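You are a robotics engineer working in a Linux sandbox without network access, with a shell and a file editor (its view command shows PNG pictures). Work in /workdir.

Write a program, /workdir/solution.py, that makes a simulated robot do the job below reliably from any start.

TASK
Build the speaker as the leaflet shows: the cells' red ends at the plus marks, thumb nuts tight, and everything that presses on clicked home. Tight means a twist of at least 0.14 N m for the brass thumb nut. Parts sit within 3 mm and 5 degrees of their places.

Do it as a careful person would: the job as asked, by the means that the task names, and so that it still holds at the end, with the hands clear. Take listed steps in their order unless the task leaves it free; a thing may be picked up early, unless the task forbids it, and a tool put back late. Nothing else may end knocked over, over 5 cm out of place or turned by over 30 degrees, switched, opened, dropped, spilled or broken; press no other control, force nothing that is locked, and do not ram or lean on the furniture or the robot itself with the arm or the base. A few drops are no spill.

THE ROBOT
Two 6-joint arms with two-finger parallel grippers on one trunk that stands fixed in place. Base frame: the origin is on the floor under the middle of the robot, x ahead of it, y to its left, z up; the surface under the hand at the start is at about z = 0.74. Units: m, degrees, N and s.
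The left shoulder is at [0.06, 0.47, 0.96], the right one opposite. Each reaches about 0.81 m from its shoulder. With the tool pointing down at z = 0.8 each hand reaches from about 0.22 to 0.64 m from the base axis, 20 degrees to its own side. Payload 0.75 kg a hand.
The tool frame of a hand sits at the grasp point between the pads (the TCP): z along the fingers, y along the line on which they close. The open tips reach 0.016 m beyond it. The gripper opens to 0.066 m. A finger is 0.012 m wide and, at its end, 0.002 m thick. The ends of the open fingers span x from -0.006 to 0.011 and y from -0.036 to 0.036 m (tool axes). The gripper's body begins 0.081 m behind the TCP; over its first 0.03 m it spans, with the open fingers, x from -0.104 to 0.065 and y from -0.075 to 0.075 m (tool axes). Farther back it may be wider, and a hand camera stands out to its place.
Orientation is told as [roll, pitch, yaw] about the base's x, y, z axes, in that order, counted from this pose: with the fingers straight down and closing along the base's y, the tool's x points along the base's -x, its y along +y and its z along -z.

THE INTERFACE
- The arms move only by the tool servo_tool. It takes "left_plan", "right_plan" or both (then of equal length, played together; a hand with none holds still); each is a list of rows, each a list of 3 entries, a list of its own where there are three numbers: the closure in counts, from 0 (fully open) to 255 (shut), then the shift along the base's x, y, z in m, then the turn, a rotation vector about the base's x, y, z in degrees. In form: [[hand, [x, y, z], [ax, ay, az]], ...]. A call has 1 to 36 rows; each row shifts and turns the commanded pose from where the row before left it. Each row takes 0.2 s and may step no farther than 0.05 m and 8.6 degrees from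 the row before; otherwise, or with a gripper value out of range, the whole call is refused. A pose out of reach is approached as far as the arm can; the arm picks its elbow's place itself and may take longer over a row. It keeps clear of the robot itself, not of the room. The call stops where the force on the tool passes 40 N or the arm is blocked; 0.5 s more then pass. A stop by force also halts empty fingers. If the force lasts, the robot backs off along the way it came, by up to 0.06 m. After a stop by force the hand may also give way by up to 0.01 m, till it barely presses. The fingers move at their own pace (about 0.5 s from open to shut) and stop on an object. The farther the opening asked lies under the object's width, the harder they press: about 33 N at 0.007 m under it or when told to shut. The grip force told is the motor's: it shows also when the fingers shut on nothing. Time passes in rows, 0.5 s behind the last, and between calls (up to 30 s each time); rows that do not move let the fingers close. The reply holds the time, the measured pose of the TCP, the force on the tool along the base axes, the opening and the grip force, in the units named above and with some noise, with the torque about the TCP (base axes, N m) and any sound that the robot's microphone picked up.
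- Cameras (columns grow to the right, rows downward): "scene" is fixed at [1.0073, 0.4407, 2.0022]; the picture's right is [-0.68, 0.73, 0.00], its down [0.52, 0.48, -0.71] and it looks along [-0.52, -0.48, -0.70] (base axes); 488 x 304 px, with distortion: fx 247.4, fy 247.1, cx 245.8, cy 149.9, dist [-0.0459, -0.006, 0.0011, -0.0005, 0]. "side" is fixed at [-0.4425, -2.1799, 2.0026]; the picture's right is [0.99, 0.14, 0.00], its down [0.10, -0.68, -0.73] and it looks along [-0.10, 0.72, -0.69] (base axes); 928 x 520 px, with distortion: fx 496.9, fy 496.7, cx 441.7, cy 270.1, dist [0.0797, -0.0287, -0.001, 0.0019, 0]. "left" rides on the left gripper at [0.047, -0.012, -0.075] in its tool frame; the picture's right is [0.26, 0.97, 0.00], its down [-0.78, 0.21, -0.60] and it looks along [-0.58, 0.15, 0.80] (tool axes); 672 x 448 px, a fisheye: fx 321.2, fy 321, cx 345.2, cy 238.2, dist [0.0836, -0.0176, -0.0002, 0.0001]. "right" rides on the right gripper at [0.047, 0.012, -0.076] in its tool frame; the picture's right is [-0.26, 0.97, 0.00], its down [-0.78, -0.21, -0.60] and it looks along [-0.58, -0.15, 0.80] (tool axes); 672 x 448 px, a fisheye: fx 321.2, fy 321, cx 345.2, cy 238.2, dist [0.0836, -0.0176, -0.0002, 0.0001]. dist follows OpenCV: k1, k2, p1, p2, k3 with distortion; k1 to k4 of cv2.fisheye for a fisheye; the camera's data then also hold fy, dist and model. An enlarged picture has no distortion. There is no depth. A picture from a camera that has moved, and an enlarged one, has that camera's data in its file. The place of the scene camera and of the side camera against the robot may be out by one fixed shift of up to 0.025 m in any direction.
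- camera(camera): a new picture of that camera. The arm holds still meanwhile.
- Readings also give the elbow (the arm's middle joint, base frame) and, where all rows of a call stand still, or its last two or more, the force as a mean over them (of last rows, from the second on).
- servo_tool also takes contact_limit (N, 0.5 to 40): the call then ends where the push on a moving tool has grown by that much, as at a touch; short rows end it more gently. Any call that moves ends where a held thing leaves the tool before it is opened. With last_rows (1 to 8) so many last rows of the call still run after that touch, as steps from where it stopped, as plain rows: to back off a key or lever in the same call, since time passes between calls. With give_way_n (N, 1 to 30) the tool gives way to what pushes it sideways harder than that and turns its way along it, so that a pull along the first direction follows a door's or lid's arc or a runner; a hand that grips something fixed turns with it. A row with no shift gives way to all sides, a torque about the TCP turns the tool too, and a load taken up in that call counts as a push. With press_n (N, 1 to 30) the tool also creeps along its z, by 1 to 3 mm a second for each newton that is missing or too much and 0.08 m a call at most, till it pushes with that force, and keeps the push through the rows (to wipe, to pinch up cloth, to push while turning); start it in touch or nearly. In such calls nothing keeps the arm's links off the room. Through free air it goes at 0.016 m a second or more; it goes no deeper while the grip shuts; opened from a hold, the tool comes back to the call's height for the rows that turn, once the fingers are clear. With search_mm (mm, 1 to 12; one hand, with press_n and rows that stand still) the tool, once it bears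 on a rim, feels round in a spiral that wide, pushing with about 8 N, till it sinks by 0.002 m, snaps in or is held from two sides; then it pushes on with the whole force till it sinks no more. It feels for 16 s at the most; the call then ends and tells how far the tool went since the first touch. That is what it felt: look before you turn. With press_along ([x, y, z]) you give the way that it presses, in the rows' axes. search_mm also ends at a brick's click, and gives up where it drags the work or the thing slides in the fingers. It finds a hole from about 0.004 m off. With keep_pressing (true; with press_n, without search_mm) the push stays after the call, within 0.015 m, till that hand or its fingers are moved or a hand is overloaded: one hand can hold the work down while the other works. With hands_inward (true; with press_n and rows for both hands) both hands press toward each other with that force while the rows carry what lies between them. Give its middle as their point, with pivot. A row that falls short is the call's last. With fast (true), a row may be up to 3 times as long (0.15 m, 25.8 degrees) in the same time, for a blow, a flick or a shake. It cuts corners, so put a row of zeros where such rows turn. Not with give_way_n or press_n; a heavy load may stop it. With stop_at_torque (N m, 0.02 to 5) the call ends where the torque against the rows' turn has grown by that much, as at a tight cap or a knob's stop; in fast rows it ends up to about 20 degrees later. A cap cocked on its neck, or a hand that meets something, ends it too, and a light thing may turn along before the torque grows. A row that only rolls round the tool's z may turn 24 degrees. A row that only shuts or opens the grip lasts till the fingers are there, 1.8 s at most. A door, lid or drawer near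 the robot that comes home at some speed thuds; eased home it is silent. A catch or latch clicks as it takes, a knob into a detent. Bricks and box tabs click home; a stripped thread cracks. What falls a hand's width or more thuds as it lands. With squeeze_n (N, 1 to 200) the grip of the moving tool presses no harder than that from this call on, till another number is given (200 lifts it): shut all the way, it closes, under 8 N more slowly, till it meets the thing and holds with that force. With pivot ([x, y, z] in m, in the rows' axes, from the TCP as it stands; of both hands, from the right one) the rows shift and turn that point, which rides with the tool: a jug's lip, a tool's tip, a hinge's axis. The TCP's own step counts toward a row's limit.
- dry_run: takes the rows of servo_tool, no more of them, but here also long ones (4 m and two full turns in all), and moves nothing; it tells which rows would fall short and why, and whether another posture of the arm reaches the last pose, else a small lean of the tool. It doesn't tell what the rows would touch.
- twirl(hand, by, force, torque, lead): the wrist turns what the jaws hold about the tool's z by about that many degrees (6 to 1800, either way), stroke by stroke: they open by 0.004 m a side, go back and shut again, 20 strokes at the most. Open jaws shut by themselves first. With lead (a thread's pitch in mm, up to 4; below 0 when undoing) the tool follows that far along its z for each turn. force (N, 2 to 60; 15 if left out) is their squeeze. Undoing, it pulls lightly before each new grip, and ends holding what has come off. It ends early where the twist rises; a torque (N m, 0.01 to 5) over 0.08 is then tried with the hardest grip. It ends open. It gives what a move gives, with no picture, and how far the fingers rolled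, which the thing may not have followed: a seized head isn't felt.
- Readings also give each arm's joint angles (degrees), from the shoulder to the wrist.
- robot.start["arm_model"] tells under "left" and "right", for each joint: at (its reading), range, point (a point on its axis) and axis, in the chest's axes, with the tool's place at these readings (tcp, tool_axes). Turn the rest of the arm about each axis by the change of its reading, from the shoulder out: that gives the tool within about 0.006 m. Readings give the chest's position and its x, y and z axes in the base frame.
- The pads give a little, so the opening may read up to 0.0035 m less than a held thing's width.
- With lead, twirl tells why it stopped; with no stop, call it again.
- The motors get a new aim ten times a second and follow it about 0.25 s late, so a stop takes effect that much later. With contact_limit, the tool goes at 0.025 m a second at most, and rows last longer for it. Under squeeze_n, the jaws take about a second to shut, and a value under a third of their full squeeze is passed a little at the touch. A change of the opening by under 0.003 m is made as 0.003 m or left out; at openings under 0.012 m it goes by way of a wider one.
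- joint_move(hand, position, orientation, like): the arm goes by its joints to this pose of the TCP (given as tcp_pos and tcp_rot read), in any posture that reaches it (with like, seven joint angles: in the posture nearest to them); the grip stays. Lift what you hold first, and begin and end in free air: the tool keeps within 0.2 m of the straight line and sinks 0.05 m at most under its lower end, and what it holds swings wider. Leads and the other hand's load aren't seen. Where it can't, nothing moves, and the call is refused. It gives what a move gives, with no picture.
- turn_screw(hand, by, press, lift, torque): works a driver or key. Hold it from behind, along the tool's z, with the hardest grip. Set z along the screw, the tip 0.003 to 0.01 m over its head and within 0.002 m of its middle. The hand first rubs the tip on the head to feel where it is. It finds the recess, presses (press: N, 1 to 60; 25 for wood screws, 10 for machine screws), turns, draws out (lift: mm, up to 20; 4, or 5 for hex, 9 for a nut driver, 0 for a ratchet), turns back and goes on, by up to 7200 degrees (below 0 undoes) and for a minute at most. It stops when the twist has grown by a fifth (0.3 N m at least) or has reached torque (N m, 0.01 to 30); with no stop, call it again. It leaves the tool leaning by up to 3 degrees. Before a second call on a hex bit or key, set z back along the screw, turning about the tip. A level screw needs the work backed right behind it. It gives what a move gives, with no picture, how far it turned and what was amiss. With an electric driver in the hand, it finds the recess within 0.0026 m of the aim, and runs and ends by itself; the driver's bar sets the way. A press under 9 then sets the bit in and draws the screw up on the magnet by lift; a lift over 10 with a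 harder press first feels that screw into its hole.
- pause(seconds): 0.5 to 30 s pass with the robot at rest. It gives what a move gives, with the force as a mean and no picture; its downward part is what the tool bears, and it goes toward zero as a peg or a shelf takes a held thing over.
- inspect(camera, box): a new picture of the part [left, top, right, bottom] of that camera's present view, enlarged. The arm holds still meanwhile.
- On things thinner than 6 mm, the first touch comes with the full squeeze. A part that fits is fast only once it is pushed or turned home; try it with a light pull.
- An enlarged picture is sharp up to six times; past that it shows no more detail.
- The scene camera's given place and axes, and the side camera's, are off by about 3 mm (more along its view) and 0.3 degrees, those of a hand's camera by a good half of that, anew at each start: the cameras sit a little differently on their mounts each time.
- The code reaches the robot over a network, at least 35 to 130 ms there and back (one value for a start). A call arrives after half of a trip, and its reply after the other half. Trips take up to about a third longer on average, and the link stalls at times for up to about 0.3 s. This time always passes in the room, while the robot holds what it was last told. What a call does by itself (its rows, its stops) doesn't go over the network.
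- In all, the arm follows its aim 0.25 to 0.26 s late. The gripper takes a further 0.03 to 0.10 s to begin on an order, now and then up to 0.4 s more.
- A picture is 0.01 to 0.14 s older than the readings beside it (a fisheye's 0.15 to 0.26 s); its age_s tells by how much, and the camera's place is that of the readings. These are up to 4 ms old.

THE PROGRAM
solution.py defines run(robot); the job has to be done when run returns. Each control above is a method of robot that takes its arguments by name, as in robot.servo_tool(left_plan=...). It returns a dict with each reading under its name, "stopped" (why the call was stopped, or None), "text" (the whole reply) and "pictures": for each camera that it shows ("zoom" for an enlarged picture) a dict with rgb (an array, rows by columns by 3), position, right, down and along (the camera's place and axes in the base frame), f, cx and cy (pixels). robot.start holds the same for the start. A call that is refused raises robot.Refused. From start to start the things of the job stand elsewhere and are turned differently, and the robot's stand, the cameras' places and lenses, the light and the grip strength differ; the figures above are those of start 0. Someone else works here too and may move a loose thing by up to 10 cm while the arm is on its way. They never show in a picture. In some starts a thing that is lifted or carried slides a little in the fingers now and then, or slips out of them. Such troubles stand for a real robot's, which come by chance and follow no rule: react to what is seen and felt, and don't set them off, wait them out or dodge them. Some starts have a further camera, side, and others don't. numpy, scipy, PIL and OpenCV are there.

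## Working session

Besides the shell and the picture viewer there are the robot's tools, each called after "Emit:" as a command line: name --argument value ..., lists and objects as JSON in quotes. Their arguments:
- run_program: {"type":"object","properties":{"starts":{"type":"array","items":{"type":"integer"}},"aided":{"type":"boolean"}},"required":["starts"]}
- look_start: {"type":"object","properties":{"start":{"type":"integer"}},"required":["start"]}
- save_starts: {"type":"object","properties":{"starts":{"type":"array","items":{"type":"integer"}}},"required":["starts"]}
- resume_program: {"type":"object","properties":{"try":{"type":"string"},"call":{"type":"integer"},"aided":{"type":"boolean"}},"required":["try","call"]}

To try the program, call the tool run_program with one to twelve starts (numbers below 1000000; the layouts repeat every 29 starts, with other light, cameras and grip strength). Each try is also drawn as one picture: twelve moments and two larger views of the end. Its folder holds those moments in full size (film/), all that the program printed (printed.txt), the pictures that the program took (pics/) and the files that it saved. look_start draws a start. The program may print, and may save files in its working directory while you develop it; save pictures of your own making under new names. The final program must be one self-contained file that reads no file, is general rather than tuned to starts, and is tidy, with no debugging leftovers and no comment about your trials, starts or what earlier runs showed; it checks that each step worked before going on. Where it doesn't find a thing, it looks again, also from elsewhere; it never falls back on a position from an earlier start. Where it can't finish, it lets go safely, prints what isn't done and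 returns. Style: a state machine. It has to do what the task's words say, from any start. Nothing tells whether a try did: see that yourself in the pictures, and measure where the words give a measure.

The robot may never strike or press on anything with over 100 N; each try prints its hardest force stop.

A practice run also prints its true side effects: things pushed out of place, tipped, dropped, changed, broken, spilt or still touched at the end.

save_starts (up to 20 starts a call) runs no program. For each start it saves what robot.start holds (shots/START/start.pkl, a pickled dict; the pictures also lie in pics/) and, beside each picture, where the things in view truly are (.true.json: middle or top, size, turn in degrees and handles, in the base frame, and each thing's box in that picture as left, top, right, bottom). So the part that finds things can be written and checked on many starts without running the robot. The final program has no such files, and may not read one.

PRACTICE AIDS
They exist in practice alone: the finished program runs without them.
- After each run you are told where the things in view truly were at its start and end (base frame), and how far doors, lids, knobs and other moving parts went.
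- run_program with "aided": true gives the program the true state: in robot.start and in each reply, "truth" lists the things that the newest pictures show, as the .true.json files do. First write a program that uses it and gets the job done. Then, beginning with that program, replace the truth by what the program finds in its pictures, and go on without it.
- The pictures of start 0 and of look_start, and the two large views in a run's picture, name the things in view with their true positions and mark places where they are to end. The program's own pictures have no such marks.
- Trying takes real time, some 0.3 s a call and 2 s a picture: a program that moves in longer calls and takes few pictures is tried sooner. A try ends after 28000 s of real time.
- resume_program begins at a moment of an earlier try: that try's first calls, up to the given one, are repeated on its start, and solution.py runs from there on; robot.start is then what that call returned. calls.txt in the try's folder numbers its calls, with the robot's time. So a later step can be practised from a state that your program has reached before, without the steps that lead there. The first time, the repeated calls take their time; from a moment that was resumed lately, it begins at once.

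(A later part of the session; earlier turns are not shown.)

```bash
cd /workdir; cat src/h_job.py
```

```text
# ---------------------------------------------------------------- the job

MOST_STATES, MOST_TRIES, MOST_TROUBLES = 600, 14, 40
PRESS_FORCES = (5, 9, 13, 17, 21, 25)
PATCH = (0.10, 0.16)
PUSH_FORCES = (12, 18, 23, 27, 30, 33)
MOST_STROKES, WRIST_SWING = 12, 160 * DEG
NUT_TWIST, WRIST_FRICTION = 0.14, 0.05


class Job:
    """The state machine: each state does its work, checks it, and returns the name of the next."""

    def __init__(self, robot):
        self.robot = robot
        self.arms = {side: Arm(robot, side) for side in ("left", "right")}
        self.left, self.right = self.arms.values()
        self.left.partner, self.right.partner = self.right, self.left
        self.eyes = {arm: Eye(arm) for arm in self.arms.values()}
        self.bench = Bench()
        self.arm = self.left
        self.step = self.item = self.target = None
        self.spots = []
        self.state = "prepare"
        self.troubles = self.drags = 0
        self.doubted = False

    def run(self):
        for _ in range(MOST_STATES):
            if self.state == "finish":
                break
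            self.advance()
        self.finish()

    def advance(self):
        try:
            self.state = getattr(self, self.state)()
        except (Trouble, self.robot.Refused, np.linalg.LinAlgError) as trouble:
            print(f"{self.state}: {trouble}")
            self.troubles += 1
            self.state = "recover" if self.troubles < MOST_TROUBLES else "finish"

    # ------------------------------------------------------------ helpers

    @property
    def eye(self):
        return self.eyes[self.arm]

    def park(self, arm):
        goal = tool_pose((0.35, 0.93 * arm.shoulder[1], 0.99), 0.0)
        if arm.miss(goal)[0] > 0.03:
            arm.travel(goal)

    def use(self, arm):
        self.park(arm.partner)
        self.arm = arm

    def view_of(self, centre, extent, distance, swing=0.0, lean=0.0):
        """Goes to look at a region from above."""
        self.arm.travel(self.eye.lookout(centre, distance, swing * DEG, lean * DEG))
        return self.eye.look(around(centre, *extent))

    def view_patch(self, centre, extent=PATCH, distance=0.28, heading=0.0):
        return self.view_of(centre, extent, distance, heading - self.arm.bearing(centre) / DEG)

    def first_sight(self, shape, region, level, turns, wanted=1):
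        """Finds things of a shape in a wide region, looking from several places if need be."""
        for offset, swing in (((0, 0), 0), ((-0.08, 0), 30), ((0.08, 0), -30), ((0, 0.1), 0), ((0, -0.1), 0)):
            centre = np.array([*np.add(region, offset), level])
            view = self.view_patch(centre, (0.2, 0.27), 0.38, swing)
            found = [seen for seen in discover(view, shape, centre, (0.17, 0.2), turns) if seen.score > 0.45]
            if found:
                return found
        raise Trouble(f"the {shape.name} is nowhere to be seen")

    def study(self, shape, guess, level, angles=SURVEY_ANGLES):
        """Looks at a level thing from several sides and calibrates the arm by it; gives its pose and the views."""
        name, views = f"{shape.name} {len(self.eye.landmarks)}", []
        for distance, swing, lean in angles:
            view = self.view_of(carry(guess, shape.middle), np.ptp(carry(guess, shape.corners), axis=0)[:2] / 2 + 0.03, distance, swing, lean)
            centre = np.r_[guess[:2, 3], level]
            turns = yaw_of(guess) + np.arange(-8, 9, 2) * DEG * (shape.round_about is None)
            found = discover(view, shape, centre, (0.04, 0.04), np.unique(turns), 2)
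            if found and found[0].score > 0.45:
                self.eye.note(name, found[0], level, shape.round_about is not None)
                views.append((view, found[0].pose))
                guess = self.eye.calibrate()[name]
        if len(views) < 2:
            raise Trouble(f"the {shape.name} does not show clearly")
        return guess, views

    # ------------------------------------------------------------ getting to know the table

    def prepare(self):
        for arm in sorted(self.arms.values(), key=lambda arm: arm.pose[2, 3]):
            self.park(arm)
        for eye in self.eyes.values():
            eye.learn_mount()
        return "survey"

    def survey(self):
        """Calibrates each arm by a big part in its tray and by the shell, which also ties the two together."""
        bench, angles = self.bench, ((0.3, 0, 0), *SURVEY_ANGLES)
        shells, facing = [], 0.0
        for arm, part, region in ((self.left, PANEL, PANEL_REGION), (self.right, GRILLE, GRILLE_REGION)):
            self.use(arm)
            found = self.first_sight(part.shape, region, part.rest, np.arange(-115, -64, 3) * DEG if part is PANEL else [0.0])
            self.study(part.shape, levelled(found[0].pose), part.rest, angles)
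            guess = shells[0] if shells else self.first_sight(SHELL, SHELL_REGION, TABLE_Z, np.arange(0, 180, 3) * DEG)[0].pose
            shell, views = self.study(SHELL, levelled(guess), TABLE_Z, angles)
            shells.append(shell)
            facing += sum(bench.faces_right_way(view, pose) for view, pose in views)
        self.tie_arms(*shells)
        places = {arm: eye.calibrate() for arm, eye in self.eyes.items()}
        (panel, bench.shell), (grille, _) = (list(places[arm].values())[-2:] for arm in (self.left, self.right))
        if facing < 0:
            bench.shell = bench.shell @ frame(about_z(np.pi))
        bench.enter(Item(PANEL, panel, 1.0))
        bench.trays["left"] = frame(about_z(yaw_of(panel) + np.pi / 2), (*panel[:2, 3], TABLE_Z)) @ shift(x=-0.095)
        bench.trays["right"] = shift(*grille[:2, 3], TABLE_Z)
        self.place_right_tray()
        return "take_stock"

    def tie_arms(self, left_shell, right_shell):
        """Turns each arm about its shoulder till both see the shell in one place."""
        columns = [np.r_[1.0, np.cross(UP, shell[:3, 3] - arm.shoulder)[:2]] * sign
                   for arm, shell, sign in ((self.left, left_shell, 1), (self.right, right_shell, -1))]
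        weights = 1 / np.array([0.4 * DEG, 2 * MM, 2 * MM])
        turns = np.linalg.lstsq(np.r_[np.transpose(columns) * weights[:, None], np.eye(2) / (2 * DEG)],
                                np.r_[gap(right_shell, left_shell)[2:5] * weights, 0, 0], rcond=None)[0]
        for arm, angle in zip((self.left, self.right), turns):
            arm.errors[0] += angle * arm.axes[0, 2]

    def place_right_tray(self):
        """The right tray lies under the two grilles."""
        self.use(self.right)
        centre = self.bench.trays["right"][:3, 3]
        view = self.view_patch(centre, (0.11, 0.2), 0.3)
        self.bench.take_in(view, centre, (0.1, 0.19), (GRILLE, DRIVER))
        grilles = sorted((item.pose[:2, 3] for item in self.bench.stock if item.part is GRILLE), key=lambda place: place[1])
        if len(grilles) == 2:
            across = grilles[1] - grilles[0]
            yaw = np.clip(np.arctan2(-across[0], across[1]), -12 * DEG, 12 * DEG)
            self.bench.trays["right"] = frame(about_z(yaw), (*np.mean(grilles, axis=0), TABLE_Z)) @ shift(x=-0.02)

    def take_stock(self):
        """Looks over the trays and between them for the loose parts, and for the table's edge."""
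        bench = self.bench
        for side in ("right", "left"):
            self.use(self.arms[side])
            parts = [part for part in bench.wanted(side) if part is not PANEL]
            views = [(self.view_patch(centre), centre) for owner, centre in bench.patches()[0] if owner == side]
            for view, centre in views:
                bench.take_in(view, centre, PATCH, parts)
            for view, centre in views:
                bench.take_in(view, centre, PATCH, [part for part in parts if part.topples and part is not NUT and bench.lacking(part) > 0], LYING)
        near = np.array([bench.trays["left"][0, 3] - 0.21, bench.trays["left"][1, 3] - 0.25, TABLE_Z])
        bench.find_table_edge(self.view_of(near, (0.09, 0.17), 0.3))
        return "shift_shell"

    def search(self):
        """Looks over the table again for the part that is next: where it last was, then outward from its tray,
        and each time from another side."""
        bench, step, part = self.bench, self.step, self.step.part
        home = bench.trays[part.home][:3, 3]
        near, far = (sorted(patches, key=lambda patch: np.linalg.norm(patch[1] - home)) for patches in bench.patches())
        last = [("left" if self.item.middle[1] > 0 else "right", self.item.middle)] if self.item else []
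        for k, (side, centre) in enumerate(last + near[:4] + far[:5] + near[4:] + far[5:]):
            self.use(self.arms[side])
            centre = np.r_[centre[:2], TRAY_Z]
            extra = 0.1 * (part is PANEL) + 0.03 * (k < len(last))
            extent = np.maximum(PATCH, 0.13 * (k < len(last)))
            view = self.view_patch(centre, np.add(PATCH, extra), 0.28 + extra, (0, 25, -25)[step.tries % 3])
            for posture in range(len(part.postures)):
                if not any(item.score > SURE for item in bench.fit_for(step)):
                    for on_speaker in (False, True)[:1 + bench.over_speaker(centre, 0.1)]:
                        bench.take_in(view, centre, extent, [part], posture, on_speaker)
            if any(item.score > (SURE if k < 7 else 0.0) for item in bench.fit_for(step)):
                return "choose"
        step.tries += 2
        return "choose"

    def find_speaker(self):
        """Finds the shell again, also if it has been moved."""
        bench = self.bench
        centre = carry(bench.shell, SHELL.middle)
        for extent, distance, swing in ((0.025, 0.27, 0), (0.11, 0.36, 20), (0.11, 0.36, -30)):
            view = self.view_of(centre, np.ptp(carry(bench.shell, SHELL.corners), axis=0)[:2] / 2 + extent, distance, swing)
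            seen = bench.sight_speaker(view, 5)
            if seen.score < FOUND:
                seat = shift(z=PANEL_SEAT * MM * bench.closed)
                turns = yaw_of(bench.shell) + np.arange(-45, 46, 3) * DEG
                found = discover(view, PANEL.shape if bench.closed else SHELL, (bench.shell @ seat)[:3, 3], (0.12, 0.12), turns)
                if found and found[0].score > seen.score:
                    seen = found[0]
                    seen.pose = seen.pose @ inverse(seat)
            if seen.score > 0.45:
                bench.shell = frame(about_z(yaw_of(seen.pose)), (*seen.pose[:2, 3], TABLE_Z))
                return seen.pose
        raise Trouble("the shell does not show clearly")

    def shift_shell(self):
        """Slides the shell by its wall to where both hands reach it well."""
        bench = self.bench
        goal = bench.best_place(self.left, self.right)
        now, best = shell_trouble(np.array([bench.shell, goal]), self.left, self.right, bench.table_edge)
        plan = now > max(best + 0.008, 0) and self.drags < 7 and plan_drag(
            [self.left, self.right], bench.shell, goal, bench.obstacles(), bench.table_edge)
        if not plan:
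            return "settle_in"
        arm, grip, poses = plan
        self.drags += 1 if len(poses) > 4 else 3
        self.use(arm)
        arm.set_opening(0.02)
        arm.travel(arm.within_reach(shift(z=HOVER + 0.02) @ bench.shell @ grip))
        seen = bench.sight_speaker(self.eye.look(around(carry(bench.shell, grip[:3, 3]), 0.09, 0.09)), 5)
        if seen.score > 0.45 and np.abs(gap(seen.pose, bench.shell)[3:]).max() < 0.015:
            self.hover_over(seen.pose @ grip, 0.024)
            self.close_on(seen.pose @ grip, 2.8 * MM)
            height = (arm.pose @ inverse(grip))[2, 3] - TABLE_Z
            free = arm.move(*(shift(z=height) @ poses[1:] @ grip), pace=0.015, rests=3)
            bench.shell = frame(about_z(yaw_of(arm.pose @ inverse(grip))), (*(arm.pose @ inverse(grip))[:2, 3], TABLE_Z))
            arm.require(free, arm.pose, np.inf)
            self.let_go(0.02)
        self.find_speaker()
        return "shift_shell"

    def settle_in(self):
        """Calibrates both arms once more, from close by, where the work is done."""
        shells = {}
        for arm in (self.right, self.left):
            self.use(arm)
            shells[arm] = self.study(SHELL, self.bench.shell, TABLE_Z, CLOSE_ANGLES)[0]
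        self.tie_arms(shells[self.left], shells[self.right])
        self.eyes[self.right].calibrate()
        self.bench.shell = list(self.eye.calibrate().values())[-1]
        return "choose"

    # ------------------------------------------------------------ handling

    def hover_over(self, tool, depth):
        arm, above = self.arm, shift(z=depth) @ tool
        arm.require(arm.move(above, pace=0.015), above, 0.012)
        arm.settle(above, 0.8 * MM)

    def close_on(self, tool, width):
        """Goes down round a thing from just above it, and shuts the fingers on it."""
        arm = self.arm
        left = arm.glide(tool, 0.006)
        if left > 3.5 * MM:
            raise Trouble("the fingers came down on something")
        if arm.lift > TOUCH_FORCE or left > 1 * MM:
            arm.bear_down(0)
        else:
            arm.settle(tool, 1.0 * MM, 2)
        self.shut_on(width)

    def shut_on(self, width):
        self.arm.set_opening(0)
        if not -4.5 * MM < self.arm.opening - width < 2 * MM:
            raise Trouble("the fingers did not shut on the part")

    def let_go(self, width, part=None):
        """Opens the fingers and lifts them, to where the camera has the part in view."""
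        arm = self.arm
        arm.set_opening(width)
        arm.load = None
        above = self.peek_pose(part, arm.pose, HOVER) if part else arm.within_reach(shift(z=HOVER) @ arm.pose)
        arm.require(arm.move(shift(z=0.022) @ arm.pose, above, pace=0.015, rests=3 * bool(part)), above, np.inf)

    def choose(self):
        """Takes the leaflet's next step, and plans which hand does it and how."""
        bench = self.bench
        step = next((step for step in bench.steps if not step.done), None)
        if step is not self.step:
            self.step, self.item = step, None
        if step is None or step.tries >= MOST_TRIES:
            return "finish"
        step.tries += 1
        if step is bench.steps[0]:
            bench.assign_cells()
        items = bench.fit_for(step)
        if not items:
            return "search"
        items = [item for item in items if item.score > SURE] or items
        cost, grip, arm, self.spots, self.item = plan_handling(bench, [self.left, self.right], items, bench.shell @ step.seat)
        if cost > HOPELESS:
            for item in items:
                bench.strike(item)
            raise Trouble(f"no hand can take the {step.part.name} to its place")
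        self.item.pose = best_spin(arm, step.part, self.item.pose, grip, bench.in_the_way(self.item), True, self.item.tried)[1]
        arm.grip = grip
        self.use(arm)
        return "pick"

    def pick(self):
        """Comes closer to the part look by look, the last from just above it, and takes it."""
< truncated lines 300-308 >
...          else:
                arm.travel(self.peek_pose(part, item.pose @ arm.grip, max(HOVER, depth + 0.015)))
            view = self.eye.look(carry(item.pose, part.shape.corners + np.sign(part.shape.corners - part.shape.middle) * 0.015))
            seen = pinpoint(view, item.shape, item.pose, item.spread(across), self.bench.loose(item))
            if part in (BOARD, PANEL) and seen.score < 0.65:
                seen = rocked(view, part.shape, seen, self.bench.loose(item))
            rival = part.topples and other_posture(view, Item(part, seen.pose, seen.score), self.bench.built(), across > 2)
            if rival:
                item.pose, item.score, item.tried = rival.pose, rival.score, []
                return "choose"
            if seen.score < (0.3 if close else 0.45):
                self.bench.strike(item)
                return "search"
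            moved = np.linalg.norm(carry(before, part.spot) - carry(seen.pose, part.spot))
            if close and moved < 3 * MM:
                break
            item.pose, across, close = seen.pose, 2, moved < 5 * MM or across == 2
        tool = item.pose @ arm.grip
        self.close_on(tool, part.width)
        self.bench.stock.remove(item)
        arm.heard.clear()
        arm.grip, item.tried = inverse(item.pose) @ arm.pose, []
        arm.grip, arm.load = arm.grip @ shift(y=carry(inverse(arm.grip), part.spot * (1, 1, 0))[1]), part
        above = arm.within_reach(shift(z=HOVER) @ tool)
        arm.require(arm.move(shift(z=0.015) @ tool, above, pace=0.012, rests=0), above, np.inf)
        return "set_down" if self.spots else "place"

    def peek_pose(self, part, tool, height, aside=None):
        """Above a tool pose, and a little aside so that the camera sees past the fingers and the part."""
        if aside is None:
            aside = -unit(tool[:3, 0] * (1, 1, 0)) * min(part.shape.size[:2].min() / 2, 0.045)
        for share in (1.0, 0.8, 0.5, 0.0):
            pose = shift(*(aside * share + UP * height)) @ tool
            if self.arm.strain(pose) < 0.9:
                break
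        return self.arm.within_reach(pose)

    def holds(self, part):
        return self.arm.closure == 255 and -4.5 * MM < self.arm.opening - part.width < 2.5 * MM

    def look_past_part(self, points):
        """A view of these points and of the held part, by which it corrects the grip."""
        arm, part = self.arm, self.step.part
        if not self.holds(part):
            raise Trouble(f"the {part.name} has left the fingers")
        corners = carry(arm.pose @ inverse(arm.grip), np.clip(part.shape.corners, part.spot - 0.09, part.spot + 0.09))
        view = self.eye.look(np.r_[corners, points])
        view.covers.pop()
        spread = np.array([1.0 * DEG, 3 * DEG, 0.7 * DEG, 2 * MM, 0.4 * MM, 1.5 * MM])
        seen = pinpoint(view, part.shape, arm.pose @ inverse(arm.grip), spread, pivot=arm.pose @ shift(z=0.012))
        if seen.score > 0.35:
            arm.grip = inverse(seen.pose) @ arm.pose
        view.covers.append((part.shape, arm.pose @ inverse(arm.grip)))
        return view

    def set_down(self):
        """Leaves the part where it can be taken anew, by the other hand or in another grip."""
        arm, bench, part, spot = self.arm, self.bench, self.step.part, self.spots[0]
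        self.spots = self.spots[1:] + [spot]
        target = best_spin(arm, part, spot, arm.grip, bench.in_the_way(), False)[1]
        arm.travel(self.peek_pose(part, target @ arm.grip, HOVER))
        seen = bench.sight_speaker(self.look_past_part(around(target[:3, 3], 0.055, 0.055)), 4, target[:3, 3])
        if seen.score > 0.45 and target[2, 3] > TRAY_Z:
            target = seen.pose @ inverse(bench.shell) @ target
        above = shift(z=0.012) @ target @ arm.grip
        arm.require(arm.move(above, pace=0.015), above, 0.012)
        arm.settle(above, 1.5 * MM)
        arm.glide(shift(z=-4 * MM) @ target @ arm.grip)
        arm.bear_down(0)
        self.item.pose = frame(target[:3, :3], (*(arm.pose @ inverse(arm.grip))[:2, 3], spot[2, 3]))
        self.let_go(jaw_width(part))
        bench.stock.append(self.item.settled())
        return "choose"

    def place(self):
        """Brings the part over its seat by what the camera shows of both."""
        arm, bench, step, part = self.arm, self.bench, self.step, self.step.part
        seat = inverse(bench.shell) @ best_spin(arm, part, bench.shell @ step.seat, arm.grip, bench.built(), False)[1]
        half = 0.05 + min(part.shape.size[1] / 2, 0.03)
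        for k, across in enumerate((4, 1.0)[:1 if part is PANEL else 2]):
            tool, spot = bench.shell @ seat @ arm.grip, carry(bench.shell @ seat, part.spot * (1, 1, 0))
            aside = bench.shell[:3, 0] * 0.085 if part is PANEL else None
            arm.travel(shift(z=part.entry + 0.01) @ tool if k else self.peek_pose(part, tool, part.entry + 0.028, aside))
            view = self.look_past_part(around(spot, half, half))
            seen = bench.sight_speaker(view, across, spot)
            if seen.score > 0.55 and seen.shown > (0.3 if k else 0.2):
                bench.shell = seen.pose
            elif not k and not self.doubted:
                self.doubted = True
                raise Trouble(f"the seat of the {part.name} does not show clearly")
            if step.peg and not k:
                foot = bench.shell @ shift(*seat[:2, 3], PANEL_TOP * MM)
                others = [thing for thing in bench.built()[1:] if np.linalg.norm((thing[1] - foot)[:2, 3]) > 5 * MM]
                peg = pinpoint(view, step.peg, foot, leeway(0.2, 0.1, 0.8, 0.3), others, good=0.0)
                if peg.score > 0.5:
                    seat[:2, 3] = (inverse(bench.shell) @ peg.pose)[:2, 3]
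        self.target, self.doubted = bench.shell @ seat, False
        return "insert"

    def insert(self):
        """Lowers the part; where it comes down on a rim, lifts it and tries a little to the side."""
        arm, part = self.arm, self.step.part
        for offset in np.r_[np.zeros((1, 3)), ring_points(1.5 * MM, 0, 6)[[0, 3, 1, 4, 2, 5]]]:
            tool = shift(*offset) @ self.target @ arm.grip
            above = shift(z=part.entry + 3.5 * MM) @ tool
            arm.require(arm.move(above, pace=0.015), above, 0.012)
            arm.settle(above, 0.5 * MM, 8)
            say('   above', gap(arm.pose, above) / np.repeat([DEG, MM], 3))
            arm.glide(shift(z=-4 * MM) @ tool, 0.003)
            say('   left %.1f' % (self.height_left() / MM), 'miss', gap(arm.pose @ inverse(arm.grip), self.target) / np.repeat([DEG, MM], 3))
            if "snap" in arm.heard or self.height_left() < part.entry - 2.5 * MM or not self.holds(part):
                return "press"
        raise Trouble(f"the {part.name} does not go in")

    def height_left(self):
        """How far the held part still stands above its seat."""
        return (self.arm.pose @ inverse(self.arm.grip) - self.target)[2, 3]

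    def press_till_click(self, forces):
        arm = self.arm
        for force in forces:
            if "snap" in arm.heard or (arm.load and not self.holds(arm.load)) or not arm.bear_down(force):
                break
            say('   left %.1f' % (self.height_left() / MM))
        arm.bear_down(0)

    def press(self):
        part = self.step.part
        self.press_till_click(PRESS_FORCES if part.clicks else PRESS_FORCES[:1])
        self.let_go(min(part.width + 0.009, OPEN_WIDTH), part)
        return "check"

    def sight_seated(self, across):
        """Looks at the step's seat; gives the sighting of the part there, and how far it lies off the seat."""
        bench, step, part = self.bench, self.step, self.step.part
        seat = bench.shell @ step.seat
        centre = carry(seat, part.shape.middle)
        view = self.eye.look(around(centre, *np.ptp(carry(seat, part.shape.corners), axis=0) / 2 + (0.035, 0.035, 0)))
        view.covers.append((part.shape, seat))
        speaker = bench.sight_speaker(view, across, centre)
        if speaker.score > 0.5:
            bench.shell = speaker.pose
        view.covers.pop()
        seat = bench.shell @ step.seat
        seen = Sighting(seat)
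        for rise in np.array([0, 0.5, 1]) * part.entry:
            if seen.score < 0.7:
                other = pinpoint(view, part.shape, shift(z=rise) @ seat, leeway(3, 2, 2, 4), bench.built())
                seen = max(seen, other, key=lambda sighting: sighting.score)
        say('   off seat', gap(seen.pose, seat) / np.repeat([DEG, MM], 3))
        return seen, gap(seen.pose, seat)

    def check(self):
        """Makes sure that the part sits in its place and is fast; takes it again if it lies askew."""
        bench, step, part = self.bench, self.step, self.step.part
        step.fast |= part.clicks and "snap" in self.arm.heard
        for swing in (None, 0, 40, -40)[part is PANEL:]:
            if swing is not None:
                centre = carry(bench.shell @ step.seat, part.shape.middle)
                self.arm.travel(self.eye.lookout(centre, 0.27 if part is PANEL else 0.18, swing * DEG))
            seen, off = self.sight_seated(3)
            if seen.score > 0.45 or step.fast:
                break
        most_tilt = 2.5 if part is PANEL else 14 if part.round and part.clicks and step.pushes < 2 else 6
        centred = np.hypot(*off[3:5]) < 2.5 * MM and np.linalg.norm(off[:3]) < most_tilt * DEG
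        if step.fast or (seen.score > 0.45 and centred and part in (BOARD, PANEL, DRIVER) and off[5] < 2.2 * MM):
            step.done = True
            return "choose"
        self.item.pose, self.target = seen.pose, seen.pose
        if seen.score <= 0.45:
            self.find_speaker()
            return "search"
        if centred and part is NUT:
            return "screw"
        if centred and part.clicks and step.pushes < 3:
            return "push"
        step.pushes = 0
        bench.stock.append(self.item)
        return "choose"

    def push(self):
        """Presses a part that has not clicked once more, with the fingertips on its top; if it is cocked, on its high side."""
        arm, step, part = self.arm, self.step, self.step.part
        step.tries, step.pushes = step.tries + 1, step.pushes + 1
        if step.tries > MOST_TRIES:
            return "finish"
        cocked = part.round and self.target[2, 2] < np.cos(5 * DEG)
        aside = unit(self.target[2, :2]) * 0.35 * part.width if cocked else part.spot[:2]
        tool = grip_pose(carry(self.target, (*aside, part.top)), heading_of(arm.pose), np.arccos(min(-arm.pose[2, 2], 1.0)))
        arm.set_opening(4 * MM if cocked else part.width - 6 * MM)
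        above = shift(z=8 * MM) @ tool
        arm.require(arm.move(above, pace=0.015), above, 0.012)
        arm.settle(above, 0.8 * MM)
        arm.glide(shift(z=-4 * MM) @ tool, 0.003)
        self.press_till_click(PUSH_FORCES)
        arm.move(shift(z=8 * MM) @ arm.pose, rests=0)
        self.let_go(jaw_width(part), part)
        return "check"

    def screw(self):
        """Turns the nut down, stroke by stroke, till it feels tight."""
        arm, step = self.arm, self.step
        step.tries += 1
        if step.tries > MOST_TRIES:
            return "finish"
        arm.find_roll_axis()
        for stroke in range(MOST_STROKES):
            arm.set_opening(jaw_width(NUT))
            arm.require(arm.roll(arm.twist - WRIST_SWING, rests=2), arm.pose, np.inf)
            seen, off = self.sight_seated(3)
            if seen.score < 0.4:
                raise Trouble("the thumb nut does not show on its stud")
            tool = grip_pose(carry(seen.pose, NUT.spot + (0, 0, 1 * MM)), heading_of(arm.pose), 0.0, 0.7 * MM)
            astray = (arm.pose - tool)[:3, 3]
            say('   astray', astray / MM)
            if np.hypot(*astray[:2]) > 1.6 * MM or not -1.3 * MM < astray[2] < 2.2 * MM:
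                self.hover_over(tool, 4 * MM if stroke else 13 * MM)
                self.close_on(tool, NUT.width)
            else:
                self.shut_on(NUT.width)
            if not arm.roll(arm.twist + WRIST_SWING, (23 if off[5] > 1.5 * MM else 12) * DEG, stop_at_torque=0.12):
                step.fast = off[5] < 2.2 * MM and self.feels_tight()
                break
        self.let_go(jaw_width(NUT), NUT)
        return "check"

    def feels_tight(self):
        """Twists on a little at a time; tells whether the nut bore well more than the twist asked for."""
        arm, torques = self.arm, [0.0, 0.0]
        for _ in range(7):
            if arm.twist < -170 * DEG or not self.holds(NUT) or torques[-2] > 1.4 * NUT_TWIST:
                break
            arm.roll(2.5 * DEG, rests=3)
            torques = sorted([*torques, arm.torque - WRIST_FRICTION])
        say('   torques', np.array(torques))
        return torques[-2] > 1.15 * NUT_TWIST

    # ------------------------------------------------------------ when things go wrong, and the end

    def back_off(self):
        arm = self.arm
        return arm.move(arm.within_reach(shift(z=np.clip(TRAVEL_Z - arm.pose[2, 3], 0, HOVER)) @ arm.pose), pace=0.015)

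    def recover(self):
        """Gets the hand clear, leaving behind a part that is caught, finds the speaker again and goes on from there."""
        arm, bench = self.arm, self.bench
        lost = arm.load and not (self.holds(arm.load) and self.back_off())
        if lost:
            self.item.pose, arm.load = arm.pose @ inverse(arm.grip), None
        if not arm.load:
            arm.set_opening(min(max(arm.opening + 0.006 * (arm.closure == 255), 0.012), OPEN_WIDTH))
            self.back_off()
        if bench.table_edge is None:
            return "take_stock" if bench.trays else "survey"
        if lost:
            return "check" if np.linalg.norm((self.item.pose - bench.shell @ self.step.seat)[:2, 3]) < 0.03 else "search"
        self.find_speaker()
        if self.step is None:
            return "shift_shell"
        if not arm.load:
            return "choose"
        self.step.tries += 1
        return "finish" if self.step.tries > MOST_TRIES else "set_down" if self.spots else "place"

    def finish(self):
        """Puts down what a hand still holds, takes the hands away, and tells how far the job got."""
        arm = self.arm
        try:
            if arm.load and self.holds(arm.load):
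                tool = self.item.pose @ arm.grip
                arm.travel(arm.within_reach(shift(z=0.02) @ tool))
                arm.glide(tool)
                arm.bear_down(0)
                self.let_go(jaw_width(arm.load))
            for arm in (arm, arm.partner):
                self.park(arm)
        except (Trouble, self.robot.Refused) as trouble:
            print(f"finish: {trouble}")
        missing = [step.part.name for step in self.bench.steps if not step.done]
        print("Not done: " + ", ".join(missing) if missing else "The speaker is built.")


def run(robot):
    Job(robot).run()
```

```bash
cd /workdir; sed -n 295,312p src/h_job.py; cat src/d_view.py src/e_eye.py
```

```text
        self.use(arm)
        return "pick"

    def pick(self):
        """Comes closer to the part look by look, the last from just above it, and takes it."""
        arm, item, part = self.arm, self.item, self.item.part
        arm.set_opening(jaw_width(part))
        depth = carry(item.pose, part.shape.corners)[:, 2].max() - carry(item.pose @ arm.grip, FINGER_POINTS)[:, 2].min() + 4 * MM
        across, close, tried = 5, False, item.tried
        for _ in range(4):
            before, item.tried = item.pose, [*tried, item.pose @ arm.grip]
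            if close:
                self.hover_over(item.pose @ arm.grip, depth)
            else:
                arm.travel(self.peek_pose(part, item.pose @ arm.grip, max(HOVER, depth + 0.015)))
            view = self.eye.look(carry(item.pose, part.shape.corners + np.sign(part.shape.corners - part.shape.middle) * 0.015))
            seen = pinpoint(view, item.shape, item.pose, item.spread(across), self.bench.loose(item))
            if part in (BOARD, PANEL) and seen.score < 0.65:


# ---------------------------------------------------------------- pictures

TONES = {
    "red": lambda hue, sat, light: ((hue < 14) | (hue > 335)) & (sat > 0.33),
    "not red": lambda hue, sat, light: ~TONES["red"](hue, sat, light),
    "orange": lambda hue, sat, light: (hue > 12) & (hue < 42) & (sat > 0.5),
    "yellow": lambda hue, sat, light: (hue > 28) & (hue < 62) & (sat > 0.5),
    "green": lambda hue, sat, light: (hue > 85) & (hue < 175) & (sat > 0.22),
    "blue": lambda hue, sat, light: (hue > 192) & (hue < 245) & (sat > 0.36),
    "dark": lambda hue, sat, light: (light < 0.62) & ((sat < 0.4) | (light < 0.25)),
    "hole": lambda hue, sat, light: light < 0.5,
    "not dark": lambda hue, sat, light: light > 0.5,
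    "grey": lambda hue, sat, light: (light > 0.2) & (sat < 0.33),
    "pale": lambda hue, sat, light: (light > 0.55) & (sat < 0.38),
}


class Sighting:
    """A shape's pose as fitted to a picture, with the share of its edges that show and that agree."""

    def __init__(self, pose, agreement=0.0, shown=0.0, tone=0.0, spread=np.full(6, np.inf)):
        self.pose, self.agreement, self.shown, self.tone, self.spread = pose, agreement, shown, tone, spread

    @property
    def score(self):
        return self.agreement * min(1.0, self.tone + 0.3) * min(1.0, self.shown / 0.3)


class View:
    """An enlarged picture with its camera's pose and the things (shape, pose) that stand in the way."""

    def __init__(self, picture, camera, covers=()):
        self.camera, self.covers = camera, list(covers)
        self.focal, self.centre = picture["f"], np.array([picture["cx"], picture["cy"]])
        self.rgb = np.ascontiguousarray(picture["rgb"])
        self.image = cv2.GaussianBlur(255 * (self.rgb.astype(np.float32) / 255) ** 0.8, (0, 0), 1.0)
        self.size = np.array(self.rgb.shape[1::-1])
        rise = np.linalg.norm(self.image[:, 1:] - self.image[:, :-1], axis=2)
        self.faintest = max(1.5, 3.0 * float(np.median(rise)))
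        self.masks = {}

    def project(self, points):
        local = (points - self.camera[:3, 3]) @ self.camera[:3, :3]
        return local[..., :2] / np.maximum(local[..., 2:], 1e-3) * self.focal + self.centre

    def pixel_size(self, point):
        return max((point - self.camera[:3, 3]) @ self.camera[:3, 2], 0.03) / self.focal

    def inside(self, pixels):
        return ((pixels > 4) & (pixels < self.size - 5)).all(-1)

    def shows(self, points, others=()):
        seen = self.inside(self.project(points))
        for shape, pose in (*self.covers, *others):
            back = inverse(pose)
            seen[seen] = ~shape.hides(carry(back, self.camera[:3, 3]), carry(back, points[seen]))
        return seen

    def edges_of(self, shape, pose, others=()):
        """The shape's edge samples in plain sight, and their share of those that it does not hide itself (of 150,
        where it has more)."""
        eye = carry(inverse(pose), self.camera[:3, 3])
        edges = shape.edges(eye)
        edges = edges[~shape.hides(eye, edges[:, :3])]
        seen = self.shows(carry(pose, edges[:, :3]), others)
        return edges[seen], seen.sum() / np.clip(len(seen), 1, 150)

    def mask(self, tone):
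        if tone not in self.masks:
            hue, sat, value = cv2.split(cv2.cvtColor(cv2.GaussianBlur(self.rgb, (0, 0), 1.5).astype(np.float32) / 255,
                                                     cv2.COLOR_RGB2HSV))
            self.masks[tone] = TONES[tone](hue, sat, value / np.percentile(value, 75))
        return self.masks[tone]

    def sample(self, field, pixels):
        index = np.clip(np.round(pixels), 0, self.size - 1).astype(int)
        return field[index[..., 1], index[..., 0]]

    def tone_agreement(self, shape, pose, others=()):
        if not shape.spots:
            return 1.0
        points = carry(pose, [point for point, _ in shape.spots])
        seen = self.shows(points, (*others, (shape, pose)))
        hits = np.array([self.sample(self.mask(tone), pixel) for (_, tone), pixel in zip(shape.spots, self.project(points))])
        return hits[seen].mean() if seen.any() else 0.7

    def probe(self, pose, edges, span):
        """For each edge sample: how far across it the picture has an edge, how strong that is, and how the sample
        moves across with a nudge of the pose."""
        points = carry(pose, edges[:, :3])
        pixels = self.project(points)
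        along = unit(self.project(points + 1e-4 * edges[:, 3:] @ pose[:3, :3].T) - pixels)
        across = along[:, ::-1] * (1, -1)
        steps = np.arange(-span - 1.5, span + 1.51, 0.5)
        profile = 0
        for aside in (-3, -1, 1, 3):
            grid = (pixels[:, None] + steps[:, None] * across[:, None] + aside * along[:, None]).astype(np.float32)
            profile += cv2.remap(self.image, grid[..., 0], grid[..., 1], cv2.INTER_LINEAR, borderMode=cv2.BORDER_REPLICATE) / 4
        rise = np.linalg.norm(profile[:, 4:] - profile[:, :-4], axis=2)
        steps, middle = steps[3:-3], rise[:, 1:-1]
        peaks = (middle >= rise[:, :-2]) & (middle > rise[:, 2:]) & (middle > self.faintest)
        appeal = peaks * np.minimum(middle, 8 * self.faintest) * np.exp(-0.5 * (steps / (0.6 * span)) ** 2)
        best, rows = appeal.argmax(1), np.arange(len(edges))
        before, peak, after = (rise[rows, best + k] for k in range(3))
        offset = steps[best] + 0.25 * (before - after) / np.minimum(before - 2 * peak + after, -1e-6)
        strength = (appeal.max(1) > 0) * np.minimum(peak / (2.5 * self.faintest), 1) * self.inside(pixels)
        local = (points - self.camera[:3, 3]) @ self.camera[:3, :3]
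        slope = self.focal / local[:, 2:] * np.c_[across, -(across * local[:, :2]).sum(1) / local[:, 2]] @ self.camera[:3, :3].T
        return np.where(strength > 0, offset, 0), strength, np.c_[np.cross(points - pose[:3, 3], slope), slope]

    def fit(self, shape, guess, leeway, reach=3 * MM, others=(), start=None):
        """Moves the shape till its edges lie on the picture's. leeway is how far (turns, shifts; or their
        covariance) it may plausibly be from the guess, reach how far off the edges are sought at first."""
        prior = np.linalg.inv(np.diag(np.square(leeway)) if np.ndim(leeway) == 1 else leeway)
        pose = guess if start is None else start
        pixel = self.pixel_size(carry(pose, shape.middle))
        finest = max(2.0, 0.45 * MM / pixel)
        for k, span in enumerate(np.geomspace(np.clip(reach / pixel, finest, 40), finest, 9)):
            if k % 4 == 0:
                edges, shown = self.edges_of(shape, pose, others)
                if len(edges) < 8:
                    return Sighting(pose)
            offset, strength, jacobian = self.probe(pose, edges, span)
            step, astray = np.zeros(6), gap(guess, pose)
            noise = max(span / 3, 1.0) ** 2 * max(1.0, len(edges) / 40)
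            for _ in range(4):
                weight = strength / (1 + ((offset - jacobian @ step) / (span / 2.5)) ** 2) ** 2 / noise
                information = jacobian.T @ (jacobian * weight[:, None]) + prior
                step = np.linalg.solve(information, jacobian.T @ (weight * offset) + prior @ astray)
            pose = nudge(pose, step)
        offset, strength, _ = self.probe(pose, edges, 1.5 * finest)
        agreement = np.mean(strength * (np.abs(offset) < 0.7 * finest))
        return Sighting(pose, agreement, shown, self.tone_agreement(shape, pose, others),
                        np.sqrt(np.diag(np.linalg.inv(information))))

    def edge_field(self, blur):
        """How clearly edges run at each pixel, with the direction as a doubled angle."""
        image = cv2.GaussianBlur(self.image, (0, 0), max(0.5, blur / 3))
        gx, gy = cv2.Sobel(image, -1, 1, 0) / 8, cv2.Sobel(image, -1, 0, 1) / 8
        field = np.dstack([(gx * gx - gy * gy).sum(2), 2 * (gx * gy).sum(2)])
        field /= np.linalg.norm(field, axis=2, keepdims=True) + (2.5 * self.faintest / max(1, blur / 2)) ** 2
        return cv2.GaussianBlur(field, (0, 0), max(0.5, blur / 2))

    def seek(self, shape, around, extent, turns=(0.0,), pitch=2 * MM, count=5, others=()):
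        """Likely poses of a shape within an extent (x, y) of a pose, turned about the vertical by one of the turns."""
        xs, ys = (np.arange(-half, half + 1e-9, pitch) for half in extent)
        places = (np.array(np.meshgrid(xs, ys, [0.0])).reshape(3, -1).T + around[:3, 3]).astype(np.float32)
        places = places[self.inside(self.project(places + around[:3, :3] @ shape.middle))]
        if not len(places):
            return []
        rotations = [about_z(angle) @ around[:3, :3] for angle in turns]
        known = self.open_sky(others)
        tones = np.ones((len(rotations), len(places)), np.float32)
        if shape.spots:
            tones[:] = 0
            fields = {tone: np.where(known, self.mask(tone), np.float32(0.5)) for tone in {t for _, t in shape.spots}}
            for row, rotation in zip(tones, rotations):
                for point, tone in shape.spots:
                    row += self.sample(fields[tone], self.project(places + rotation @ point)) / len(shape.spots)
        floor = max(0.6 * tones.max(), np.sort(tones, axis=None)[-min(tones.size, 40000)])
        field = self.edge_field(pitch / self.pixel_size(places.mean(0))) * known[..., None]
        lines = np.vstack(shape.top_lines)
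        lines = lines[np.linspace(0, len(lines) - 1, min(len(lines), 90)).astype(int)]
        ranked = []
        for row, rotation in zip(tones, rotations):
            kept = places[row >= floor]
            if len(kept):
                points = kept[:, None] + lines[:, :3] @ rotation.T * MM
                pixels = self.project(points)
                along = unit(self.project(points + lines[:, 3:] @ rotation.T * 1e-4) - pixels)
                seen = self.sample(field, pixels)
                match = (seen[..., 0] * (along[..., 1] ** 2 - along[..., 0] ** 2) - seen[..., 1] * 2 * along.prod(-1)).mean(1)
                score = (match + 0.1) * row[row >= floor] ** 2
                ranked += [(score[k], frame(rotation, kept[k])) for k in np.argsort(-score)[:400]]
        chosen = []
        for _, pose in sorted(ranked, key=lambda entry: -entry[0])[:3000]:
            if all(np.abs(carry(pose, shape.corners) - carry(other, shape.corners)).max() > 3.5 * pitch for other in chosen):
                chosen.append(pose)
                if len(chosen) == count:
                    break
        return chosen

    def open_sky(self, others=()):
        """The pixels that no cover hides, without the picture's border."""
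        known = np.zeros(self.rgb.shape[:2], np.uint8)
        known[2:-2, 2:-2] = 1
        for shape, pose in (*self.covers, *others):
            for points in shape.hulls:
                pixels = np.clip(self.project(carry(pose, points)), -2e4, 2e4).astype(np.int32)
                cv2.fillConvexPoly(known, cv2.convexHull(pixels), 0)
        return known > 0


# ---------------------------------------------------------------- looking

def leeway(tilt, yaw, across, up):
    """Standard deviations, from degrees and mm."""
    return np.array([tilt * DEG, tilt * DEG, yaw * DEG, across * MM, across * MM, up * MM])


def covariance(shape, pose, spread, pivot=None):
    """The spread, which may be given for a pivot's place and axes, with no freedom to spin for a round shape."""
    to_world = np.eye(6)
    if pivot is not None:
        to_world = np.kron(np.eye(2), pivot[:3, :3])
        to_world[3:, :3] = skew(pivot[:3, 3] - pose[:3, 3]) @ pivot[:3, :3]
    matrix = to_world @ np.diag(np.square(spread)) @ to_world.T
    if shape.round_about is not None:
        axis = np.r_[pose[:3, shape.round_about], 0, 0, 0]
        matrix = np.linalg.inv(np.linalg.inv(matrix) + 1e8 * np.outer(axis, axis))
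    return matrix


def around(point, half_x, half_y, half_z=0.0):
    return box_corners((-half_x, -half_y, -half_z), (half_x, half_y, half_z)) + point


def pinpoint(view, shape, guess, spread, others=(), pivot=None, good=0.85):
    """Fits a shape near a guess; where the fit is poor, it tries other depths and the likely places round about."""
    prior = covariance(shape, guess, spread, pivot)

    def better(start, reach):
        return max(best, view.fit(shape, guess, prior, reach, others, start), key=lambda seen: seen.score)

    best = view.fit(shape, guess, prior, min(spread[3], 4 * MM), others)
    if best.score < good - 0.1:
        extent = 2.5 * spread[3]
        pitch = max(extent / 12, 0.6 * MM)
        count = 0 if shape.round_about == 2 else min(int(2.5 * spread[2] * shape.size[0] / (3 * pitch)), 6)
        turns = np.linspace(-2.5, 2.5, 2 * count + 1) * spread[2] * min(count, 1)
        for start in view.seek(shape, guess, (extent, extent), turns, pitch, 4, others):
            best = better(start, 2.5 * pitch)
    if 0.3 < best.score < good:
        ray = unit(view.camera[:3, 3] - (guess if pivot is None else pivot)[:3, 3])
        for start in [shift(*way * depth * spread[5]) @ best.pose for way in (ray, UP) for depth in (1.2, -1.2)]:
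            best = better(start, 2 * MM)
        best = better(best.pose, 3 * MM)
    return best


def discover(view, shape, centre, extent, turns, count=4):
    """The best fits of a level shape anywhere in a region, seen by a camera whose own pose is known only roughly."""
    found = []
    for guess in view.seek(shape, frame(None, centre), extent, turns, 4 * MM, count):
        prior = covariance(shape, guess, leeway(3.5, 6, 12, 14))
        best = view.fit(shape, guess, prior, 9 * MM)
        for step in np.array([(4, 0, 0), (-4, 0, 0), (0, 4, 0), (0, -4, 0), (0, 0, 12), (0, 0, -12)]) if len(found) < 2 else ():
            if best.score < 0.8:
                ray = unit(view.camera[:3, 3] - guess[:3, 3])
                start = nudge(guess, np.r_[step[:2] * DEG, 0, ray * step[2] * MM])
                best = max(best, view.fit(shape, guess, prior, 7 * MM, start=start), key=lambda seen: seen.score)
        found.append(best)
    return sorted(found, key=lambda seen: -seen.score)


class Eye:
    """An arm's camera. It learns its own mount and the arm's joint errors from what it sees."""

    def __init__(self, arm):
        self.arm = arm
        picture = arm.robot.start["pictures"][arm.side]
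        self.lens = np.array([[picture["f"], 0, picture["cx"]], [0, picture["fy"], picture["cy"]], [0, 0, 1]])
        self.distortion = np.array(picture["dist"], float)
        self.size = np.array(picture["rgb"].shape[1::-1])
        self.given_mount = inverse(arm.forward(arm.joints)[0]) @ camera_pose(picture)
        self.mount = self.given_mount.copy()
        self.mount_turn = np.zeros(3)
        self.landmarks = []

    def look(self, points):
        """An enlarged picture that takes in these points."""
        arm = self.arm
        local = carry(inverse(arm.pose @ self.mount), points)
        rays = local[:, :2] / np.maximum(local[:, 2:], 0.01)
        rays = np.clip(rays, (-1.25, -1.05), (1.25, 0.7))
        middle, half = (rays.max(0) + rays.min(0)) / 2, np.maximum(np.ptp(rays, axis=0) / 2, 0.16)
        sides = middle + half * np.array([(-1, 0), (1, 0), (0, -1), (0, 1)])
        pixels = cv2.fisheye.distortPoints(sides[None], self.lens, self.distortion)[0]
        low = np.clip(pixels.min(0), 0, self.size - 60)
        high = np.clip(pixels.max(0), low + 50, self.size)
        picture = arm.robot.inspect(camera=arm.side, box=[int(v) for v in (*low, *high)])["pictures"]["zoom"]
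        arm.joints = arm.solve(camera_pose(picture) @ inverse(self.given_mount), arm.joints)
        held = [(arm.load.shape, arm.pose @ inverse(arm.grip))] if arm.load else []
        return View(picture, arm.pose @ self.mount, [(fingers_shape(arm.opening), arm.pose), *held])

    def lookout(self, target, distance, swing=0.0, lean=0.0):
        """A pose from which the camera has the target at about this distance, clear of the fingers."""
        arm, target = self.arm, np.asarray(target, float)
        poses = []
        for extra in np.array([0, 5, -5, 10, -10, 15, 20, -20, 25, 30, 35, 40]) * DEG:
            for share in (1.0, 0.5, 0.0):
                pose = tool_pose((0, 0, 0), arm.bearing(target) + share * swing, lean + extra)
                sight = pose[:3, :3] @ turn((0, -6 * DEG, 0)) @ UP
                pose[:3, 3] = target - distance * sight - pose[:3, :3] @ self.mount[:3, 3]
                pose[2, 3] = max(pose[2, 3], TRAVEL_Z - 0.025)
                poses.append(pose)
        strain = arm.strain(np.array(poses))
        return arm.within_reach(poses[int(np.argmin(np.maximum(strain, 0.5)))])

    def learn_mount(self):
        """Finds the camera's true place on the hand from the open fingers, if need be against other backgrounds."""
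        arm, shape = self.arm, fingers_shape(self.arm.opening)
        shape.blocks = []
        shifts = [shift(x * MM, y * MM, z * MM) for x in range(-4, 5, 2) for y in (-3, -1, 1, 3) for z in range(-6, 7, 3)]
        for least in (0.9, 0.9, 0.7):
            arm.send([], 2)
            view = self.look(carry(arm.pose, shape.corners))
            view.covers, tool = [], arm.pose
            seen = max((view.fit(shape, tool, leeway(0.02, 0.02, 2.5, 2.5), 2.5 * MM, start=tool @ start) for start in shifts),
                       key=lambda seen: seen.agreement)
            if seen.agreement > least:
                self.mount[:3, 3] -= (inverse(tool) @ seen.pose)[:3, 3]
                return
            arm.travel(shift(-0.03, np.sign(arm.shoulder[1]) * 0.03) @ tool)

    def note(self, name, seen, level, round_shape=False):
        """Keeps the sighting of a level thing that stands still at a known height, to calibrate by."""
        noise = np.hypot(seen.spread, leeway(0.2, 0.15, 0.6, 0.6))
        noise[2] = np.inf if round_shape else noise[2]
        self.landmarks.append((name, self.arm.joints, inverse(self.arm.pose @ self.mount) @ seen.pose, level, noise))

    def calibrate(self):
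        """Fits the joint errors and the mount's turn to all landmarks; gives where these now are."""
        arm = self.arm
        names = list(dict.fromkeys(mark[0] for mark in self.landmarks))
        unturned = frame(turn(-self.mount_turn) @ self.mount[:3, :3], self.mount[:3, 3])
        expected = np.r_[np.full(6, 2.0), np.full(3, 3.0), np.full(3, 0.25)] * DEG

        def sightings(values):
            mount = nudge(unturned, np.r_[values[9:], 0, 0, 0])
            return [arm.forward(joints + arm.amiss(joints, values[:9]))[0] @ mount @ local for _, joints, local, _, _ in self.landmarks]

        def places(poses):
            found = {}
            for name in names:
                own = [(pose, mark[3]) for pose, mark in zip(poses, self.landmarks) if mark[0] == name]
                yaw = np.angle(sum(np.exp(1j * yaw_of(pose)) for pose, _ in own))
                found[name] = frame(about_z(yaw), (*np.mean([pose[:2, 3] for pose, _ in own], axis=0), own[0][1]))
            return found

        def residuals(values):
            values = np.r_[arm.errors[0], values[1:]]
            poses = sightings(values)
            found = places(poses)
            misfits = np.concatenate([gap(pose, found[mark[0]]) / mark[4] for pose, mark in zip(poses, self.landmarks)])
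            return np.r_[misfits / (1 + (misfits / 3) ** 2) ** 0.25, values / expected]

        values = least_squares(residuals, np.r_[arm.errors, self.mount_turn], x_scale=DEG, max_nfev=8).x
        values[0] = arm.errors[0]
        arm.errors, self.mount_turn = values[:9], values[9:]
        self.mount = nudge(unturned, np.r_[self.mount_turn, 0, 0, 0])
        return places(sightings(values))
```

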